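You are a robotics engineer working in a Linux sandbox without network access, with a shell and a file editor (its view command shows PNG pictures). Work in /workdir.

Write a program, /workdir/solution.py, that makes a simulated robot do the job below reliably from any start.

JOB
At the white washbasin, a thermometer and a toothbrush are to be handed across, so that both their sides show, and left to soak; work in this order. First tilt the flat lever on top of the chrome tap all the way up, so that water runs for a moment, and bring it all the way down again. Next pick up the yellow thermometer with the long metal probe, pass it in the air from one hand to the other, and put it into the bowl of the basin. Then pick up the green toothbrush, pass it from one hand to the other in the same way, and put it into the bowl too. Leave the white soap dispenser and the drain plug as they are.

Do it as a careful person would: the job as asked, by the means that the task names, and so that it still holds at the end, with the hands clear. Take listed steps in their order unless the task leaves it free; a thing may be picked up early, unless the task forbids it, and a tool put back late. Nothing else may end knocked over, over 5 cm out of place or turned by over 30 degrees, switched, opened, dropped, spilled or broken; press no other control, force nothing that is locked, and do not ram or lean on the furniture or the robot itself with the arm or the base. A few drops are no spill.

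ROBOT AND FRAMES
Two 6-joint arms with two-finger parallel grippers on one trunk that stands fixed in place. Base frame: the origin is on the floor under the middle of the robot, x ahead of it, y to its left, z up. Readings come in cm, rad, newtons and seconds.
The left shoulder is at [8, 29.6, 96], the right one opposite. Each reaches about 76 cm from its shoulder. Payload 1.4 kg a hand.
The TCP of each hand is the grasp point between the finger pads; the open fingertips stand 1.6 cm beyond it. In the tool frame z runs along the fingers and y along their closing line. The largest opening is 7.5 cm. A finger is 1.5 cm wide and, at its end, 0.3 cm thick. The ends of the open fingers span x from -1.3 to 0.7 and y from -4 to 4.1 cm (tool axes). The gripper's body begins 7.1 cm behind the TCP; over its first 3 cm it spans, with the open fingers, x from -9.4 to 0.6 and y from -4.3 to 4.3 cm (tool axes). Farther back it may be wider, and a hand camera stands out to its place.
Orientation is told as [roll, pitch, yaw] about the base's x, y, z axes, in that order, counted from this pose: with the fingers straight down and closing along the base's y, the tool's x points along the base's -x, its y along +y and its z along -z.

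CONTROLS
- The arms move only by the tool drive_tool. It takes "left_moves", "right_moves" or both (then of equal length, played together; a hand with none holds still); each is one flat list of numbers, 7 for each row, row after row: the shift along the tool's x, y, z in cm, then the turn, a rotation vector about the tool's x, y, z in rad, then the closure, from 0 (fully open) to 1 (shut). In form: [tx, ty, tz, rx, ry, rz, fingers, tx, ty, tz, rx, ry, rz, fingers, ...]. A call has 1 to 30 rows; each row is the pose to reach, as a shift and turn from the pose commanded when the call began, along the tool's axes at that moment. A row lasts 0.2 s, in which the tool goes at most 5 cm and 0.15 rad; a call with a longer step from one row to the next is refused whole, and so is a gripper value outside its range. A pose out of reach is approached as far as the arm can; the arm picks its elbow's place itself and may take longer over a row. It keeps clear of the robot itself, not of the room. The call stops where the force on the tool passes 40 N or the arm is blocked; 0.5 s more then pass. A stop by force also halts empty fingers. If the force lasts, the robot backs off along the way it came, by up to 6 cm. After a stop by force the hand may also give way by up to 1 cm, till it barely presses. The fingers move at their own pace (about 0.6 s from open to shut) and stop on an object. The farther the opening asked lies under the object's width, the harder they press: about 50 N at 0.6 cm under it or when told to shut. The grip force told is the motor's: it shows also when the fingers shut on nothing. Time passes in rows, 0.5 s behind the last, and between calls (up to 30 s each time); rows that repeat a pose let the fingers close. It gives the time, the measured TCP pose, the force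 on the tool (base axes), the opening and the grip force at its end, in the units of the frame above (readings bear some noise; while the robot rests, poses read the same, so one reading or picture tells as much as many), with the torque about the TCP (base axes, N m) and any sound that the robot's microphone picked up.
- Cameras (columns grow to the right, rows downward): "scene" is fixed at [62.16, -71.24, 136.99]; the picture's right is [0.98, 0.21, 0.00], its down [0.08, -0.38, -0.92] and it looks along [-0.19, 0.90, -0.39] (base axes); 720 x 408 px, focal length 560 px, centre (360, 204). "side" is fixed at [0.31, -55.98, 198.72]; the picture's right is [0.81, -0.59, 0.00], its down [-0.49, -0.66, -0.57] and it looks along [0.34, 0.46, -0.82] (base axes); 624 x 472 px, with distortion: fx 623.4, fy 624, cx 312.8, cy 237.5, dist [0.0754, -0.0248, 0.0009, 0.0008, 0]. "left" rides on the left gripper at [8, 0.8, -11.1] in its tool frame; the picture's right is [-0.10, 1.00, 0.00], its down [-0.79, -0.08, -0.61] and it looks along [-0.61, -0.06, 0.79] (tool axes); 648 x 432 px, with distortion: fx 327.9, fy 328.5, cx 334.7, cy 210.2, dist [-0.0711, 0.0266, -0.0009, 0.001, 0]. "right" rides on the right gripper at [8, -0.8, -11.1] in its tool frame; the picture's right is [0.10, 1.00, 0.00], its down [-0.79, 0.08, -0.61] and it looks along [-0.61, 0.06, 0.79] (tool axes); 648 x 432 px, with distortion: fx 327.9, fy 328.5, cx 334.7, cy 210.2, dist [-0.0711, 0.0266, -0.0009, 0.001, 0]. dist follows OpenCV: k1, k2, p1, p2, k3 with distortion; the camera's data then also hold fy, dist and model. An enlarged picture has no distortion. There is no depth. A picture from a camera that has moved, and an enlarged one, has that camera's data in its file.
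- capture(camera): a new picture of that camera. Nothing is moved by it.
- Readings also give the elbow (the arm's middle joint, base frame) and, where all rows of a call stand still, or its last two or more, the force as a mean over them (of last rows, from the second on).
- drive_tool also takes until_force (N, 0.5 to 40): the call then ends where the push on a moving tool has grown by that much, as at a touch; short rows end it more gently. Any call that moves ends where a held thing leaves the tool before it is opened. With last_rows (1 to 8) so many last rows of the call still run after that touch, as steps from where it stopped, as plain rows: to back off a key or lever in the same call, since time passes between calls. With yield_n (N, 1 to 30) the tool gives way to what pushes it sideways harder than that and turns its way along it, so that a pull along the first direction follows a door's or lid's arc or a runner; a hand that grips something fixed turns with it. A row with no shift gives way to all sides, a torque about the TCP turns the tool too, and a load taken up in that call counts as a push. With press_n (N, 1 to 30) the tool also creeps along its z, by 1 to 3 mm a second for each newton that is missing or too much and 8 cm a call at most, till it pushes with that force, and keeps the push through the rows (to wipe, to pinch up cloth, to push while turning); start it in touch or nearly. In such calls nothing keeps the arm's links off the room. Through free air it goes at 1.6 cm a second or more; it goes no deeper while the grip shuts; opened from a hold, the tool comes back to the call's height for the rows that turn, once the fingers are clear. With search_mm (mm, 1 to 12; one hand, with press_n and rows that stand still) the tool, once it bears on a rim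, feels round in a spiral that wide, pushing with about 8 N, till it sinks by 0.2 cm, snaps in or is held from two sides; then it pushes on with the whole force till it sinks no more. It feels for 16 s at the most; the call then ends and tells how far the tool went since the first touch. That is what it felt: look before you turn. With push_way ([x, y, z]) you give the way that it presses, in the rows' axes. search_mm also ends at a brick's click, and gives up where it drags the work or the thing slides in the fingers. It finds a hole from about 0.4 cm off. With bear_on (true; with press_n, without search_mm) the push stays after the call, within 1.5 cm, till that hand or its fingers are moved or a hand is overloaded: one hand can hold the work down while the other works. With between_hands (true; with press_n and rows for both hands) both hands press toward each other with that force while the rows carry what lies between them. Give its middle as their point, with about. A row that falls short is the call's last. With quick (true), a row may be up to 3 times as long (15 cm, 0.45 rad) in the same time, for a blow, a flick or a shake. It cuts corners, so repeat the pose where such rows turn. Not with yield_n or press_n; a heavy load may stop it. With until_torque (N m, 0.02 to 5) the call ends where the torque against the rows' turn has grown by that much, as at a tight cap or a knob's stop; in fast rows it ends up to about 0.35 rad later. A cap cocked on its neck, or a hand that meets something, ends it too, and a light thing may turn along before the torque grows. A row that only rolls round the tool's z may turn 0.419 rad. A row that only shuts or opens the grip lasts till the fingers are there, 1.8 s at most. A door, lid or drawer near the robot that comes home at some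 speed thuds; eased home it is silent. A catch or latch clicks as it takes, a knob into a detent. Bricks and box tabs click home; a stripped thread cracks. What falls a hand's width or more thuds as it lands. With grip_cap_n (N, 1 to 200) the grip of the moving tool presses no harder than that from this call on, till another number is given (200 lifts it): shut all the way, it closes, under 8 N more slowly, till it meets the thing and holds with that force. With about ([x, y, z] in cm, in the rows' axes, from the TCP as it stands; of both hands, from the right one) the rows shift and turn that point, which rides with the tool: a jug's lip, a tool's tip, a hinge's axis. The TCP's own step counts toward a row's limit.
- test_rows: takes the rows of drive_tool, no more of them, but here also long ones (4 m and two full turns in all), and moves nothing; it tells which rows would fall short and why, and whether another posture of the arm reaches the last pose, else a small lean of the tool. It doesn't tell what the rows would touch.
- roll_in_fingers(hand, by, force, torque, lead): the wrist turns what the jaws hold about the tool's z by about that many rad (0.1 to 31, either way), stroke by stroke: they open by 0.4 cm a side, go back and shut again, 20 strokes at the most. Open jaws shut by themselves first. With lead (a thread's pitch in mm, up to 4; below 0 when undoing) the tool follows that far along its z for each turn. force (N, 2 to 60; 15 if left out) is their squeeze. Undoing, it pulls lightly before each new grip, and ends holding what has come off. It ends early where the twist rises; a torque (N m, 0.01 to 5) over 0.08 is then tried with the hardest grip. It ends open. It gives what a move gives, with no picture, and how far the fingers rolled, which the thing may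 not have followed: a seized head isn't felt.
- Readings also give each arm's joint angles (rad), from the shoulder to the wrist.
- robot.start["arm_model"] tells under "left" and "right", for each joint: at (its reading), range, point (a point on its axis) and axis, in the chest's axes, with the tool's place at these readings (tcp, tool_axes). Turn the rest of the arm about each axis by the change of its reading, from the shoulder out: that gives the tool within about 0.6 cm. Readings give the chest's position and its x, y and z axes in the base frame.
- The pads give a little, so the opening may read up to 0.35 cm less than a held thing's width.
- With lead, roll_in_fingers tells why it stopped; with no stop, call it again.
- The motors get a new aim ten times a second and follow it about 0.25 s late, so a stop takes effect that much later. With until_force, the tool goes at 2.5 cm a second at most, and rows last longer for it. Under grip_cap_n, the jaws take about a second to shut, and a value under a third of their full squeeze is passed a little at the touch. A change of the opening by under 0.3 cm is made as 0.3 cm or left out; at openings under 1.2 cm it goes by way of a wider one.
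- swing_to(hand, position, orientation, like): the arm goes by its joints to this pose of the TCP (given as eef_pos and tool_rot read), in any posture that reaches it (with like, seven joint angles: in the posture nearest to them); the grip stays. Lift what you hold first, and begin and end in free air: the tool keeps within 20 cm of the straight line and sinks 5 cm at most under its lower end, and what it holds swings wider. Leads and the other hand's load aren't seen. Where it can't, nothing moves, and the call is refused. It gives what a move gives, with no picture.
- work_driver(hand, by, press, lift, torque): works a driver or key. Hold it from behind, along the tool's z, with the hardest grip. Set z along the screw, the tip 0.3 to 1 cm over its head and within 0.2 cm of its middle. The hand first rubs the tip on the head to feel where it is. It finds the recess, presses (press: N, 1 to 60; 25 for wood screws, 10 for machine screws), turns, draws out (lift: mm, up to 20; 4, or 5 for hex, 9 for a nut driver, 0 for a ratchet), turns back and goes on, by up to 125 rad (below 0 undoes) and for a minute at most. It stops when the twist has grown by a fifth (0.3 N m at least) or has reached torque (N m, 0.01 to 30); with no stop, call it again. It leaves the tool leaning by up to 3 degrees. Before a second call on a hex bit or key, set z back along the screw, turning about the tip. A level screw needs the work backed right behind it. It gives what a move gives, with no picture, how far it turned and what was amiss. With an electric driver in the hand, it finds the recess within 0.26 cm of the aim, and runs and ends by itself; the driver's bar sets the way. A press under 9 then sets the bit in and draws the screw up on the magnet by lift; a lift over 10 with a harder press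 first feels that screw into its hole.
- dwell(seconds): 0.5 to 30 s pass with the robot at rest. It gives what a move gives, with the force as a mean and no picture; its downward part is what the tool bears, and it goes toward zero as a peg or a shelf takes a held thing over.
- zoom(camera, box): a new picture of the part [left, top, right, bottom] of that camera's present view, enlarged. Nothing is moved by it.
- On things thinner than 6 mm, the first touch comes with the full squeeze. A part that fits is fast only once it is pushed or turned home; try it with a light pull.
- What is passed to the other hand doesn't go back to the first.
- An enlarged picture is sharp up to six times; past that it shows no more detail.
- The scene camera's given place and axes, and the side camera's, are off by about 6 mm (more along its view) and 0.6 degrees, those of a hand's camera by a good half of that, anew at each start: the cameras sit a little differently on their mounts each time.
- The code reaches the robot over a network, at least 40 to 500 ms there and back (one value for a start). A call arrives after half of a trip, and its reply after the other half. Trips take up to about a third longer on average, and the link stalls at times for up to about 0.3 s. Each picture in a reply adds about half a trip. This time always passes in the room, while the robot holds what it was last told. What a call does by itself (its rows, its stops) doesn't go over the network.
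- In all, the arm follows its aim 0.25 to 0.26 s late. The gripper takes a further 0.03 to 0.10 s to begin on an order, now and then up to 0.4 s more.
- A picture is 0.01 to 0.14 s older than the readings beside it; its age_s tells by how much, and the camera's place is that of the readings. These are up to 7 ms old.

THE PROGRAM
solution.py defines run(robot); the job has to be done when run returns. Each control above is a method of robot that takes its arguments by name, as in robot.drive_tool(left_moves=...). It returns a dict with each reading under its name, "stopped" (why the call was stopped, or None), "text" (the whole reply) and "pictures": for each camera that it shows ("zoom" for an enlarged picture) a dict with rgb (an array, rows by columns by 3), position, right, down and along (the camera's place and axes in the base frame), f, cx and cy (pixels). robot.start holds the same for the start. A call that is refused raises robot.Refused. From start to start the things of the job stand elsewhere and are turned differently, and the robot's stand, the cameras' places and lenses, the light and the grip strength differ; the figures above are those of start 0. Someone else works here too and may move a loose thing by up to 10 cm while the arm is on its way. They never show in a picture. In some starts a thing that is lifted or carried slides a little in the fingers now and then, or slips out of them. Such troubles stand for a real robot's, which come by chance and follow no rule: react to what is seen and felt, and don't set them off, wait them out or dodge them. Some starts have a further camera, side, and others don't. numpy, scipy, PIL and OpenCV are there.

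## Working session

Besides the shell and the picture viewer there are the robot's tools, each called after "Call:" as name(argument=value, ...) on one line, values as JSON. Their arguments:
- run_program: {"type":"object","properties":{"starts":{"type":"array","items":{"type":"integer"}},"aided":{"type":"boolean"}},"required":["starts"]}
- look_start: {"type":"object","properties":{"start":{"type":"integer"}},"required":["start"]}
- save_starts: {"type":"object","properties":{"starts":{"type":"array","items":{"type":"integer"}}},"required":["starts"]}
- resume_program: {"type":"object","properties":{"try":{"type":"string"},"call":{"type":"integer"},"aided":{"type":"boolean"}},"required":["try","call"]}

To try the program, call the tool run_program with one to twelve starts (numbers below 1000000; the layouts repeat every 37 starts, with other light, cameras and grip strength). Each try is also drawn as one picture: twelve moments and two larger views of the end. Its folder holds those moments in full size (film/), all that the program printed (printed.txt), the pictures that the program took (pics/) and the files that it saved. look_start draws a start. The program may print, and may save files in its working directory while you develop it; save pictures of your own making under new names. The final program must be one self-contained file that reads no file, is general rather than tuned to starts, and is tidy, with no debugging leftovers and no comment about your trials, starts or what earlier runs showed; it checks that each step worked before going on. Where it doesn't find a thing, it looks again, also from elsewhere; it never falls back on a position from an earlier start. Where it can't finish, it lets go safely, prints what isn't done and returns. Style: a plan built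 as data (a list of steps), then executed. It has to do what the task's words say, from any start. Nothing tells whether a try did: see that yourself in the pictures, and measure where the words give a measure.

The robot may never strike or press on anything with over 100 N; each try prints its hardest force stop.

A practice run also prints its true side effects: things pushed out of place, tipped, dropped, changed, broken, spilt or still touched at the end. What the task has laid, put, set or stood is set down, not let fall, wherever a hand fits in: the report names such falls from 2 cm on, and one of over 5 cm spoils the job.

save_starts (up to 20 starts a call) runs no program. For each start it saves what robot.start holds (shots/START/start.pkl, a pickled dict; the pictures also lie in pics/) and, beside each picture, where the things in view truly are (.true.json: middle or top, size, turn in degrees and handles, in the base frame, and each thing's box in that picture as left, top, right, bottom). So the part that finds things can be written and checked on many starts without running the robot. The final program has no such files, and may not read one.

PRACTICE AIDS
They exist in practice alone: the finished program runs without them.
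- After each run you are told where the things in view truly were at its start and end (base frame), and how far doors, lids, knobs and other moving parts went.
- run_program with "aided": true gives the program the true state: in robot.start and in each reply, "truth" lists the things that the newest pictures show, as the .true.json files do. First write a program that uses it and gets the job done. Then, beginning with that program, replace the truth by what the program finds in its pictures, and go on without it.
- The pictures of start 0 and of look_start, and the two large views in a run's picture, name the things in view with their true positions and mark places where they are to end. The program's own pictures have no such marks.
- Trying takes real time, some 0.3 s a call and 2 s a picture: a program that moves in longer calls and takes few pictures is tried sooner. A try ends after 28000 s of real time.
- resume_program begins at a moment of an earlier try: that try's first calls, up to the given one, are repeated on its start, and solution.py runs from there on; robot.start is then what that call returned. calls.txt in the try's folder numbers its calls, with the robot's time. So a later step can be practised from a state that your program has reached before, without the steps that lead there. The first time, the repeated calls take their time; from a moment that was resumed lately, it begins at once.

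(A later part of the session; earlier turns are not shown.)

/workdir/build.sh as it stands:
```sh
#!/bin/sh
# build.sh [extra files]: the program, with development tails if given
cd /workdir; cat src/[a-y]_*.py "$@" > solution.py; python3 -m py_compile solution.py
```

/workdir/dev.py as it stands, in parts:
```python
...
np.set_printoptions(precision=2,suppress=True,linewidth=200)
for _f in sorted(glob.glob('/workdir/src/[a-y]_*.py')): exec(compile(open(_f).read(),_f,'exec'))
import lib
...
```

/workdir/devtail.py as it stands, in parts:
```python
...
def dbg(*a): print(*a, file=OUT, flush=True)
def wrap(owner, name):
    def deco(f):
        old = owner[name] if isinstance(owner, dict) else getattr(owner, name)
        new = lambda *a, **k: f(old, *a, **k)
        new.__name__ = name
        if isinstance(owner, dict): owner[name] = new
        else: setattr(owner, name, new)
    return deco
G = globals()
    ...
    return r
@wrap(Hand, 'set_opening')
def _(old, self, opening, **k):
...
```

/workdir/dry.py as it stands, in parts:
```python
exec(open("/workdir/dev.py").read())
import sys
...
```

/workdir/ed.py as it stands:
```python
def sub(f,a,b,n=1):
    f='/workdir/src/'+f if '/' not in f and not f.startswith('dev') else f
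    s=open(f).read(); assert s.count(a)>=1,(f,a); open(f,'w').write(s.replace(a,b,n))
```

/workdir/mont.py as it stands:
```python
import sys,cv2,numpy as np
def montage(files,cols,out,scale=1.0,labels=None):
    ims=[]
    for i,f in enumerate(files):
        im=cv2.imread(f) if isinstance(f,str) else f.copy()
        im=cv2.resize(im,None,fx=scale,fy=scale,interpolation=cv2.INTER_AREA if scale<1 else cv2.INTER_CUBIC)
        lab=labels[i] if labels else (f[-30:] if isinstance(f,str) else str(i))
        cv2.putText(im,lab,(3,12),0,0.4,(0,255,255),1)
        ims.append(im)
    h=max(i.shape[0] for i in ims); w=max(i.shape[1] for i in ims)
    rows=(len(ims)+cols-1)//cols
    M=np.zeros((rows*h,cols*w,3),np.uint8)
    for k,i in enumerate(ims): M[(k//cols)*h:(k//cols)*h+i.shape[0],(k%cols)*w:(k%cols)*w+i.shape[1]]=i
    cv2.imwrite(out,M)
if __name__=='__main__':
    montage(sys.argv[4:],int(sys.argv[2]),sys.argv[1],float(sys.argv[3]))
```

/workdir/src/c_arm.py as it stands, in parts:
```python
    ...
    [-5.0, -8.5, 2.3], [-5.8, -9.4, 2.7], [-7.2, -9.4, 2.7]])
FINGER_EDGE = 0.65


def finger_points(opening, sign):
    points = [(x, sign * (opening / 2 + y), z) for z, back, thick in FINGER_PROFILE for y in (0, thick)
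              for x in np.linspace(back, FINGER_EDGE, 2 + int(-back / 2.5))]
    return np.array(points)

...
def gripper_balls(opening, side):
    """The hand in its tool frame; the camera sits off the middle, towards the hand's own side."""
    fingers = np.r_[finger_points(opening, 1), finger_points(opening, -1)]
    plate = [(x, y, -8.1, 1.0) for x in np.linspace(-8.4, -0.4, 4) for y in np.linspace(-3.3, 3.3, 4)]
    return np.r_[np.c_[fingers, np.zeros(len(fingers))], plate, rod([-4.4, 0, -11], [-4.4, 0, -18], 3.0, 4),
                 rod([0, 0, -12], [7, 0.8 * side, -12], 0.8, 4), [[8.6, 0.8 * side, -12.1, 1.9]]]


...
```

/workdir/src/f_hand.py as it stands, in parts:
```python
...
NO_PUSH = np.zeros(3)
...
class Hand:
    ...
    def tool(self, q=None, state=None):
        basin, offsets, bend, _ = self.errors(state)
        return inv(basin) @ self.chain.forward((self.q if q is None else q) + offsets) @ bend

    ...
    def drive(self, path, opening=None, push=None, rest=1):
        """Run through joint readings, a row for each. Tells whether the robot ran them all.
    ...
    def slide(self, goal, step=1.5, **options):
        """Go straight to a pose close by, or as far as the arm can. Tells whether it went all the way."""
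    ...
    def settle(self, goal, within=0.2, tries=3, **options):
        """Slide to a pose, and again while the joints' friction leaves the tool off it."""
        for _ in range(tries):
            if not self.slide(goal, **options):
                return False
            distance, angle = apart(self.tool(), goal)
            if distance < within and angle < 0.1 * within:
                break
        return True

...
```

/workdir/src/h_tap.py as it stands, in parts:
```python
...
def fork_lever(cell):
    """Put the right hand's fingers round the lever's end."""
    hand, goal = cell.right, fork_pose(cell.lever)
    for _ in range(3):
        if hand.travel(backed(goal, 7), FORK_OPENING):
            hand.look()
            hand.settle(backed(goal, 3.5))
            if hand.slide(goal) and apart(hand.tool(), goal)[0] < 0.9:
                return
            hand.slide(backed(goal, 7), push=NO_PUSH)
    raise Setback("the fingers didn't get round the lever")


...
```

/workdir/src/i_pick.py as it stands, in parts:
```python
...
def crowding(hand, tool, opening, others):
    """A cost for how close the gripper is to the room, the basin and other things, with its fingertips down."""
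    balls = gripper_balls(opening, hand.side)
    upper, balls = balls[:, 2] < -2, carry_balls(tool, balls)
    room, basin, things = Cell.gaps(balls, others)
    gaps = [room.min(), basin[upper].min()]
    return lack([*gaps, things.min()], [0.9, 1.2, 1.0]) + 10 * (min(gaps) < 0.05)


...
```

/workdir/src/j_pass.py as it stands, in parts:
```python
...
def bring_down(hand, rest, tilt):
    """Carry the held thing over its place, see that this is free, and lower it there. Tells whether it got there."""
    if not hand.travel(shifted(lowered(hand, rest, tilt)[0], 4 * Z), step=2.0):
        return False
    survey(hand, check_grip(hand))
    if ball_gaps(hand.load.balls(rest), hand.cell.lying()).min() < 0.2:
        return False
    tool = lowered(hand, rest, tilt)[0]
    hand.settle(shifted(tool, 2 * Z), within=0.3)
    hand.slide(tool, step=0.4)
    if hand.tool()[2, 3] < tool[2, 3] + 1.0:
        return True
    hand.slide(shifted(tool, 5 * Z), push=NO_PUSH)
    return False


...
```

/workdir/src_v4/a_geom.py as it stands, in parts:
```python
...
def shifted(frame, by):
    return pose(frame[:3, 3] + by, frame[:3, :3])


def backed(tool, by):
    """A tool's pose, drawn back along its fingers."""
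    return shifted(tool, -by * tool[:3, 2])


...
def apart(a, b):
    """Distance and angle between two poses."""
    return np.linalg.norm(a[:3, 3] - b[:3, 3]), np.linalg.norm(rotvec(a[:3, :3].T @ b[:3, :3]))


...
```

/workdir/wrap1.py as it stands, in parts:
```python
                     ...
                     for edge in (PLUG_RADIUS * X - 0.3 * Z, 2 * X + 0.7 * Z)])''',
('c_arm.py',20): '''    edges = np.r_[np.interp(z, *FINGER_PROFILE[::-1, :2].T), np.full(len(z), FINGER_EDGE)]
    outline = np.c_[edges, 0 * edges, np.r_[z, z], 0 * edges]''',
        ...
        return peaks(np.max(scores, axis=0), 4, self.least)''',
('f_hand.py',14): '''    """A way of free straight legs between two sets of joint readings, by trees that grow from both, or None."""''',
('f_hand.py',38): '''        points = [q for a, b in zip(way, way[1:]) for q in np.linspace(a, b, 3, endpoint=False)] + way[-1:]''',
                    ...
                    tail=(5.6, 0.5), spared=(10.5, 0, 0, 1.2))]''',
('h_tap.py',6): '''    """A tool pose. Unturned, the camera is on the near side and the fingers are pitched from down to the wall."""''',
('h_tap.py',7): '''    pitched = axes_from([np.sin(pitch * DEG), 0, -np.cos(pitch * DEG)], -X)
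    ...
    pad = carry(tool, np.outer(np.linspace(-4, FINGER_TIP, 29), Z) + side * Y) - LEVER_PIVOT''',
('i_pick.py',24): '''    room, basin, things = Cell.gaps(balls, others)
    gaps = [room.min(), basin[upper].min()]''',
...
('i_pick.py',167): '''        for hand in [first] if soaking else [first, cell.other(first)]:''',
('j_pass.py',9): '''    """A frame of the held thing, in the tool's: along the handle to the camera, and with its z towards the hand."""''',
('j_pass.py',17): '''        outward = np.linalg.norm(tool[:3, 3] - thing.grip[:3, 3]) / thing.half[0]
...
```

```bash
cd /workdir && cp -r src src_v5 && python3 - <<'EOF'
from ed import sub
sub('c_arm.py', '''FINGER_EDGE = 0.65
''', '''FINGER_EDGE = 0.65


def camera_ball(side, behind=0.0):
    """The camera in its hand's tool frame; it sits off the middle, towards the hand's own side."""
    return [8.6, 0.8 * side, -12.1 - behind, 1.9]
''')
sub('c_arm.py', '''    """The hand in its tool frame; the camera sits off the middle, towards the hand's own side."""
''', '''    """The hand in its tool frame."""
''')
sub('c_arm.py', '[[8.6, 0.8 * side, -12.1, 1.9]]]', '[camera_ball(side)]]')
sub('i_pick.py', '''    """A cost for how close the gripper is to the room, the basin and other things, with its fingertips down."""
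    balls = gripper_balls(opening, hand.side)
''', '''    """A cost for how close the gripper is to the room, the basin and other things, with its fingertips down.

    The camera stands out, so it also needs room on its way in and out.
    """
    balls = np.r_[gripper_balls(opening, hand.side), [camera_ball(hand.side, behind) for behind in (2, 4, 6)]]
''')
sub('f_hand.py', '''        """Slide to a pose, and again while the joints' friction leaves the tool off it."""
        for _ in range(tries):
            if not self.slide(goal, **options):
                return False
            distance, angle = apart(self.tool(), goal)
''', '''        """Slide to a pose, and again while the joints' friction leaves the tool off it. Tells whether it got there.

        If it stays far off, something is in the way, and the tool stops pushing.
        """
        for _ in range(tries):
            if not self.slide(goal, **options):
                return False
            distance, angle = apart(self.tool(), goal)
            if distance > 1.5:
                self.drive([self.q], push=NO_PUSH)
                return False
''')
sub('h_tap.py', '''            hand.settle(backed(goal, 3.5))
            if hand.slide(goal) and apart''', '''            if hand.settle(backed(goal, 3.5)) and hand.slide(goal) and apart''')
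sub('j_pass.py', '''    hand.settle(shifted(tool, 2 * Z), within=0.3)
    hand.slide(tool, step=0.4)
''', '''    if hand.settle(shifted(tool, 2 * Z), within=0.3):
        hand.slide(tool, step=0.4)
''')
sub('devtail.py', '''@wrap(Hand, 'set_opening')''', '''@wrap(Hand, 'slide')
def _(old, self, goal, *a, **k):
    r = old(self, goal, *a, **k); G.setdefault('RES', []).append(round(float(apart(self.tool(), goal)[0]), 2)); return r
@wrap(Hand, 'settle')
def _(old, self, goal, *a, **k):
    G['RES'] = []; r = old(self, goal, *a, **k); dbg('    settle', self.name, RES, r); return r
@wrap(Hand, 'set_opening')''')
EOF
awk 'length>120' src/*.py
(python3 dry.py $(seq 0 2 36) > o1.txt &  python3 dry.py $(seq 1 2 36) > o2.txt; wait); cat o1.txt o2.txt | cut -c1-230
```

```text
0
    pick 1.7s l [ 1.6 13. ] off -1.4 sg +1 lean 31 roll  11 turn 9 w4.2 | pass 0.4s [-18.   7.  92.] | lay 6.1s [-25.   -2.   76.6] 105 t0 f1.1
    pick 1.6s l [-9.3 24.8] off  3.2 sg +1 lean 22 roll   0 turn -0 w3.2 | pass 0.4s [-22.  10.  93.] | lay 5.2s [-19.   10.   77.3] 165 t0 f0.2
2
    pick 1.6s l [2.  8.4] off  2.5 sg +1 lean 33 roll  11 turn 0 w4.2 | pass 0.4s [-24.   9.  93.] | lay 4.5s [-25.   -0.   76.5] 90 t0 f1.0
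    pick 1.6s l [-4.7 19.2] off  3.4 sg +1 lean 33 roll   0 turn 0 w3.2 | pass 0.4s [-25.  10.  93.] | lay 4.6s [-19.   10.   77.2] 150 t0 f0.3
4
    pick 1.0s l [ 0.8 10.8] off  2.6 sg +1 lean 40 roll   6 turn 9 w4.8 | pass 0.3s [-24.   9.  93.] | lay 3.4s [-25.   -0.   76.5] 90 t0 f1.0
    pick 0.9s l [-4.7 12.4] off  3.4 sg +1 lean 33 roll   0 turn 0 w3.2 | pass 0.2s [-25.  10.  93.] | lay 3.1s [-19.   10.   77.2] 150 t0 f0.3
6
    pick 1.5s l [ 2.7 15.1] off -2.6 sg -1 lean 39 roll  14 turn -9 w4.2 | pass 0.3s [-21.  10.  93.] | lay 5.7s [-25.    2.   76.5] -90 t0 f1.0
    pick 1.5s l [-4.7 12.7] off  3.4 sg +1 lean 33 roll   0 turn 0 w3.2 | pass 0.2s [-25.  10.  93.] | lay 2.9s [-28.    0.   76.9] 90 t0 f1.5
8
    pick 0.9s l [ 0.8 12.2] off  2.6 sg +1 lean 40 roll   6 turn 9 w4.8 | pass 0.2s [-24.  10.  93.] | lay 3.6s [-25.   -0.   76.5] 90 t0 f1.0
    pick 0.9s l [-4.7 13.7] off  3.4 sg +1 lean 33 roll   0 turn 0 w3.2 | pass 0.5s [-22.  10.  93.] | lay 3.1s [-19.   10.   77.2] 150 t0 f0.3
10
    pick 1.0s l [1.7 9.3] off -1.4 sg +1 lean 31 roll  11 turn 9 w4.2 | pass 0.3s [-18.   7.  92.] | lay 3.7s [-25.   -2.   76.6] 105 t0 f1.1
    pick 1.0s l [-4.7 13. ] off  3.4 sg +1 lean 33 roll   0 turn 0 w3.2 | pass 0.3s [-25.  10.  93.] | lay 3.5s [-19.   10.   77.3] 165 t0 f0.2
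12
    pick 0.9s l [-0.  14.2] off -2.5 sg -1 lean 33 roll   0 turn -0 w3.8 | pass 0.2s [-21.   9.  93.] | lay 3.9s [-25.   -2.   76.6] -75 t0 f1.0
    pick 1.0s l [-4.6 11.6] off  3.4 sg +1 lean 33 roll   0 turn 0 w3.2 | pass 0.2s [-22.  10.  93.] | lay 3.2s [-19.   10.   77.3] 165 t0 f0.2
14
    pick 1.0s l [ 2.3 13.4] off -1.5 sg +1 lean 22 roll  17 turn -0 w3.8 | pass 0.3s [-21.   7.  95.] | lay 4.2s [-25.   -2.   76.6] 105 t0 f1.1
    pick 0.9s l [-4.7 10.2] off  3.4 sg +1 lean 33 roll   0 turn 0 w3.2 | pass 0.2s [-25.  10.  93.] | lay 3.1s [-19.   10.   77.3] 165 t0 f0.2
16
    pick 1.0s l [2.  7.6] off -1.2 sg +1 lean 39 roll  17 turn 9 w4.2 | pass 0.2s [-18.   7.  92.] | lay 3.6s [-25.   -2.   76.6] 105 t0 f1.1
    pick 1.2s l [-2.1 15.4] off  3.4 sg +1 lean 33 roll   6 turn 0 w3.2 | pass 0.5s [-22.  10.  93.] | lay 3.1s [-19.   10.   77.3] 165 t0 f0.2
18
    pick 1.3s l [0.8 8.3] off  2.5 sg +1 lean 33 roll  11 turn 0 w3.8 | pass 0.4s [-24.   9.  93.] | lay 5.2s [-25.   -0.   76.5] 90 t0 f1.0
    pick 1.4s l [-2.8 10.6] off  2.2 sg -1 lean 33 roll   0 turn -0 w3.2 | pass 0.3s [-18.   7.  92.] | lay 4.0s [-11.5   0.   77.4] -75 t0 f0.9
20
    pick 1.1s l [ 1.4 22.8] off -2.5 sg -1 lean 33 roll  11 turn -0 w4.2 | pass 0.3s [-21.   9.  93.] | lay 3.8s [-25.    2.   76.5] -90 t0 f1.0
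    pick 1.0s l [-4.7 18.4] off  3.4 sg +1 lean 33 roll   0 turn 0 w3.2 | pass 0.3s [-25.  10.  93.] | lay 5.2s [-28.    0.   76.9] 90 t0 f1.5
22
    pick 1.7s l [ 1. 21.] off -2.7 sg -1 lean 42 roll   6 turn -0 w4.8 | pass 0.4s [-21.   9.  93.] | lay 3.7s [-22.    4.   76.5] 60 t0 f1.0
    pick 1.0s l [-3.9 23. ] off -3.4 sg -1 lean 33 roll   0 turn -0 w3.2 | pass 0.2s [-22.  10.  93.] | lay 3.1s [-25.    6.   77.2] -120 t0 f0.3
24
    pick 1.3s l [ 3.3 13.7] off  2.7 sg +1 lean 42 roll  14 turn 0 w3.8 | pass 0.4s [-24.  10.  93.] | lay 3.7s [-25.   -0.   76.5] 90 t0 f1.0
    pick 1.3s l [-4.7 14.2] off  3.4 sg +1 lean 33 roll   0 turn 0 w3.2 | pass 0.2s [-25.  10.  93.] | lay 3.5s [-19.   10.   77.2] 150 t0 f0.3
26
    pick 0.9s l [-0.8 18.2] off  1.3 sg -1 lean 33 roll   6 turn 0 w4.2 | pass 0.2s [-18.   7.  92.] | lay 3.4s [-25.   -2.   76.5] -90 t0 f1.0
    pick 0.9s l [-4.7 19.1] off  3.4 sg +1 lean 33 roll   0 turn 0 w3.2 | pass 0.2s [-25.  10.  93.] | lay 3.0s [-19.   10.   77.3] 165 t0 f0.2
28
    pick 1.5s l [-0.  14.8] off  2.5 sg +1 lean 33 roll   6 turn -0 w4.8 | pass 0.3s [-24.   9.  93.] | lay 3.6s [-25.   -0.   76.5] 90 t0 f1.0
    pick 1.0s l [-4.7 18.9] off  3.4 sg +1 lean 33 roll   0 turn 0 w3.2 | pass 0.2s [-25.  10.  93.] | lay 3.3s [-19.   10.   77.2] 150 t0 f0.3
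30
    pick 1.0s l [ 2.4 13.1] off -1.5 sg +1 lean 22 roll  17 turn 0 w3.8 | pass 0.3s [-21.   7.  95.] | lay 3.8s [-25.   -2.   76.6] 105 t0 f1.1
    pick 1.0s l [-3.4 23.5] off -3.2 sg -1 lean 22 roll   6 turn 0 w3.2 | pass 0.3s [-21.  10.  93.] | lay 3.3s [-17.5   6.   76.9] -45 t0 f0.3
32
    pick 1.0s l [ 1.8 16.2] off -1.5 sg +1 lean 22 roll  14 turn -0 w3.8 | pass 0.3s [-21.   7.  95.] | lay 3.6s [-25.   -2.   76.6] 105 t0 f1.1
    pick 0.9s l [-4.7 10.6] off  3.4 sg +1 lean 33 roll   0 turn 0 w3.2 | pass 0.2s [-25.  10.  93.] | lay 3.4s [-19.   10.   77.3] 165 t0 f0.2
34
    pick 1.0s l [ 0.2 21.9] off  1.3 sg -1 lean 32 roll   6 turn -9 w4.8 | pass 0.3s [-18.   7.  92.] | lay 3.7s [-25.   -2.   76.5] -90 t0 f1.0
    pick 0.9s l [-4.4 20.6] off -3.4 sg -1 lean 33 roll   0 turn -0 w3.2 | pass 0.2s [-22.  10.  93.] | lay 3.1s [-17.5   6.   76.9] -45 t0 f0.3
36
    pick 1.0s l [0.8 9.4] off  2.5 sg +1 lean 32 roll   6 turn 9 w4.2 | pass 0.3s [-24.   9.  93.] | lay 3.3s [-25.   -0.   76.5] 90 t0 f1.0
    pick 1.0s l [-3.3  8.5] off  3.4 sg +1 lean 33 roll   0 turn 0 w3.2 | pass 0.2s [-25.  10.  93.] | lay 2.7s [-19.   10.   77.2] 150 t0 f0.3
1
    pick 1.3s l [1.3 8.4] off  2.5 sg +1 lean 31 roll  11 turn 9 w4.2 | pass 0.3s [-24.   9.  93.] | lay 4.6s [-25.   -0.   76.5] 90 t0 f1.0
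    pick 1.3s l [-4.7 11.4] off  3.4 sg +1 lean 33 roll   0 turn 0 w3.2 | pass 0.3s [-25.  10.  93.] | lay 3.9s [-19.   10.   77.2] 150 t0 f0.3
3
    pick 1.2s l [1.8 6.8] off  2.5 sg +1 lean 31 roll  11 turn 9 w4.2 | pass 0.3s [-24.   9.  93.] | lay 4.4s [-25.   -0.   76.5] 90 t0 f1.0
    pick 1.2s l [-3.5  8.7] off  3.4 sg +1 lean 33 roll   0 turn 0 w3.2 | pass 0.3s [-25.  10.  93.] | lay 4.0s [-19.   10.   77.2] 150 t0 f0.3
5
    pick 1.3s l [ 0.5 15.4] off -2.5 sg -1 lean 33 roll   6 turn -0 w4.8 | pass 0.3s [-21.   9.  93.] | lay 3.3s [-25.    2.   76.5] -90 t0 f1.0
    pick 0.9s l [-4.7 10.4] off  3.4 sg +1 lean 33 roll   0 turn 0 w3.2 | pass 0.2s [-25.  10.  93.] | lay 6.5s [-28.    0.   76.9] 90 t0 f1.5
7
    pick 1.1s l [-1.  22.4] off -2.3 sg -1 lean 22 roll   6 turn 0 w4.2 | pass 0.2s [-21.   9.  93.] | lay 3.7s [-25.    2.   76.5] -90 t0 f1.0
    pick 1.1s l [-4.7 12.3] off  3.4 sg +1 lean 33 roll   0 turn 0 w3.2 | pass 0.2s [-25.  10.  93.] | lay 3.0s [-28.    0.   76.9] 90 t0 f1.5
9
    pick 0.9s l [ 2.6 20.9] off -2.3 sg -1 lean 22 roll  17 turn 0 w3.8 | pass 0.3s [-21.   9.  93.] | lay 3.3s [-25.    2.   76.5] -90 t0 f1.0
    pick 0.9s l [-4.7 12.3] off  3.4 sg +1 lean 33 roll   0 turn 0 w3.2 | pass 0.2s [-25.  10.  93.] | lay 3.0s [-28.    0.   76.9] 90 t0 f1.5
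11
    pick 0.9s l [ 2.1 26.6] off  1.5 sg -1 lean 22 roll  14 turn 0 w3.8 | pass 0.3s [-18.   7.  92.] | lay 3.5s [-25.   -4.   76.5] -90 t0 f1.0
    pick 1.0s l [-4.7 12. ] off  3.4 sg +1 lean 33 roll   0 turn 0 w3.2 | pass 0.2s [-22.  10.  93.] | lay 3.1s [-19.   10.   77.3] 165 t0 f0.2
13
    pick 1.5s l [ 0.7 10.6] off  2.6 sg +1 lean 40 roll   6 turn 9 w4.8 | pass 0.4s [-24.   9.  93.] | lay 5.4s [-25.   -0.   76.5] 90 t0 f1.0
    pick 1.4s l [-4.7 12.3] off  3.4 sg +1 lean 33 roll   0 turn 0 w3.2 | pass 0.4s [-25.  10.  93.] | lay 4.6s [-19.   10.   77.2] 150 t0 f0.3
15
    pick 1.2s l [ 1.5 21.3] off -2.5 sg -1 lean 33 roll  11 turn -0 w4.2 | pass 0.2s [-21.   9.  93.] | lay 3.8s [-25.    2.   76.5] -90 t0 f1.0
    pick 1.0s l [-3.  15.9] off  3.4 sg +1 lean 33 roll   0 turn 0 w3.2 | pass 0.3s [-25.  10.  93.] | lay 3.2s [-28.    0.   76.9] 90 t0 f1.5
17
    pick 0.9s l [ 2.7 19.9] off  1.7 sg -1 lean 10 roll  17 turn -0 w3.8 | pass 0.3s [-21.  11.  95.] | lay 3.6s [-25.   -2.   76.5] -90 t0 f1.0
    pick 1.0s l [-4.7 13.8] off  3.4 sg +1 lean 33 roll   0 turn 0 w3.2 | pass 0.3s [-25.  10.  93.] | lay 3.0s [-19.   10.   77.3] 165 t0 f0.2
19
    pick 0.9s l [ 3.  16.8] off  1.4 sg -1 lean 30 roll  17 turn -9 w3.8 | pass 0.2s [-18.   7.  92.] | lay 6.7s [-25.   -2.   76.5] -90 t0 f1.0
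    pick 1.2s l [-2.6 10.8] off  3.4 sg +1 lean 33 roll   0 turn 0 w3.2 | pass 0.4s [-22.  10.  93.] | lay 4.4s [-19.   10.   77.3] 165 t0 f0.2
21
    pick 1.7s l [0.8 8.8] off  2.6 sg +1 lean 40 roll   6 turn 9 w4.8 | pass 0.4s [-24.  10.  93.] | lay 5.1s [-25.   -0.   76.5] 90 t0 f1.0
    pick 1.4s l [-4.7 10.4] off  3.4 sg +1 lean 33 roll   0 turn 0 w3.2 | pass 0.4s [-22.  10.  93.] | lay 4.4s [-19.   10.   77.2] 150 t0 f0.3
23
    pick 1.7s l [-0.9 19. ] off  1.3 sg -1 lean 33 roll   6 turn 0 w4.8 | pass 0.4s [-18.   7.  92.] | lay 5.4s [-25.   -2.   76.5] -90 t0 f1.0
    pick 1.0s l [-10.8  26.3] off -3.2 sg -1 lean 22 roll   0 turn 0 w3.2 | pass 0.2s [-22.  10.  93.] | lay 3.1s [-17.5   6.   76.9] -45 t0 f0.3
25
    pick 1.0s l [-0.7 19. ] off  1.3 sg -1 lean 33 roll   6 turn -0 w4.2 | pass 0.3s [-18.   7.  92.] | lay 3.7s [-25.   -2.   76.5] -90 t0 f1.0
    pick 0.9s l [-4.6 12.1] off  3.4 sg +1 lean 33 roll   0 turn 0 w3.2 | pass 0.3s [-22.  10.  93.] | lay 4.4s [-19.   10.   77.3] 165 t0 f0.2
27
    pick 1.4s l [ 3.  22.6] off  1.6 sg -1 lean 19 roll  17 turn -9 w3.8 | pass 0.4s [-18.   7.  92.] | lay 3.3s [-25.   -4.   76.5] -90 t0 f1.0
    pick 1.3s l [-3.5  9.5] off  3.4 sg +1 lean 33 roll   0 turn 0 w3.2 | pass 0.5s [-22.  10.  93.] | lay 5.4s [-19.   10.   77.3] 165 t0 f0.2
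29
    pick 1.7s l [ 0.8 11.8] off  2.6 sg +1 lean 40 roll   6 turn 9 w4.8 | pass 0.4s [-24.   9.  93.] | lay 4.3s [-25.   -0.   76.5] 90 t0 f1.0
    pick 1.0s l [-4.7 13.4] off  3.4 sg +1 lean 33 roll   0 turn 0 w3.2 | pass 0.3s [-25.  10.  93.] | lay 3.3s [-19.   10.   77.2] 150 t0 f0.3
31
    pick 1.0s l [ 0.6 13.9] off  2.5 sg +1 lean 33 roll   6 turn -0 w4.8 | pass 0.3s [-24.   9.  93.] | lay 3.7s [-25.   -0.   76.5] 90 t0 f1.0
    pick 1.0s l [-4.7 13. ] off  3.4 sg +1 lean 33 roll   0 turn 0 w3.2 | pass 0.3s [-25.  10.  93.] | lay 3.1s [-19.   10.   77.2] 150 t0 f0.3
33
    pick 0.9s l [ 2.6 17.6] off  1.7 sg -1 lean 10 roll  17 turn -0 w3.8 | pass 0.3s [-21.  11.  95.] | lay 3.3s [-25.   -2.   76.5] -90 t0 f1.0
    pick 0.9s l [-4.4 18.9] off -3.4 sg -1 lean 33 roll   0 turn -0 w3.2 | pass 0.2s [-22.  10.  93.] | lay 3.2s [-17.5   6.   76.9] -45 t0 f0.3
35
    pick 1.0s l [ 1.6 10.1] off -1.2 sg +1 lean 39 roll  14 turn 9 w4.2 | pass 0.2s [-18.   7.  92.] | lay 3.7s [-25.   -2.   76.6] 105 t0 f1.1
    pick 1.0s l [-3.3 16.2] off  3.4 sg +1 lean 33 roll   0 turn 0 w3.2 | pass 0.3s [-22.  10.  93.] | lay 4.3s [-19.   10.   77.3] 165 t0 f0.2
```

```bash
cd /workdir && sed 's#/workdir/src/#/workdir/src_v5/#' dev.py > /tmp/dev5.py && sed 's#/workdir/dev.py#/tmp/dev5.py#' dry.py > dry_old.py && (python3 dry_old.py $(seq 0 2 36) > /tmp/p1.txt &  python3 dry_old.py $(seq 1 2 36) > /tmp/p2.txt; wait); n(){ cat "$@" | sed -E 's/ [0-9]+\.[0-9]s / /g'; }; n /tmp/p1.txt /tmp/p2.txt > /tmp/a; n o1.txt o2.txt > /tmp/b; diff /tmp/a /tmp/b | cut -c1-200
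```

```text
36c36
<     pick l [-3.9 23. ] off -3.4 sg -1 lean 33 roll   0 turn -0 w3.2 | pass [-22.  10.  93.] | lay [-13.    6.   77.2] -75 t0 f0.5
---
>     pick l [-3.9 23. ] off -3.4 sg -1 lean 33 roll   0 turn -0 w3.2 | pass [-22.  10.  93.] | lay [-25.    6.   77.2] -120 t0 f0.3
```

```bash
cd /workdir && ./build.sh devtail.py && wc -l solution.py
```

```text
1737 solution.py
```

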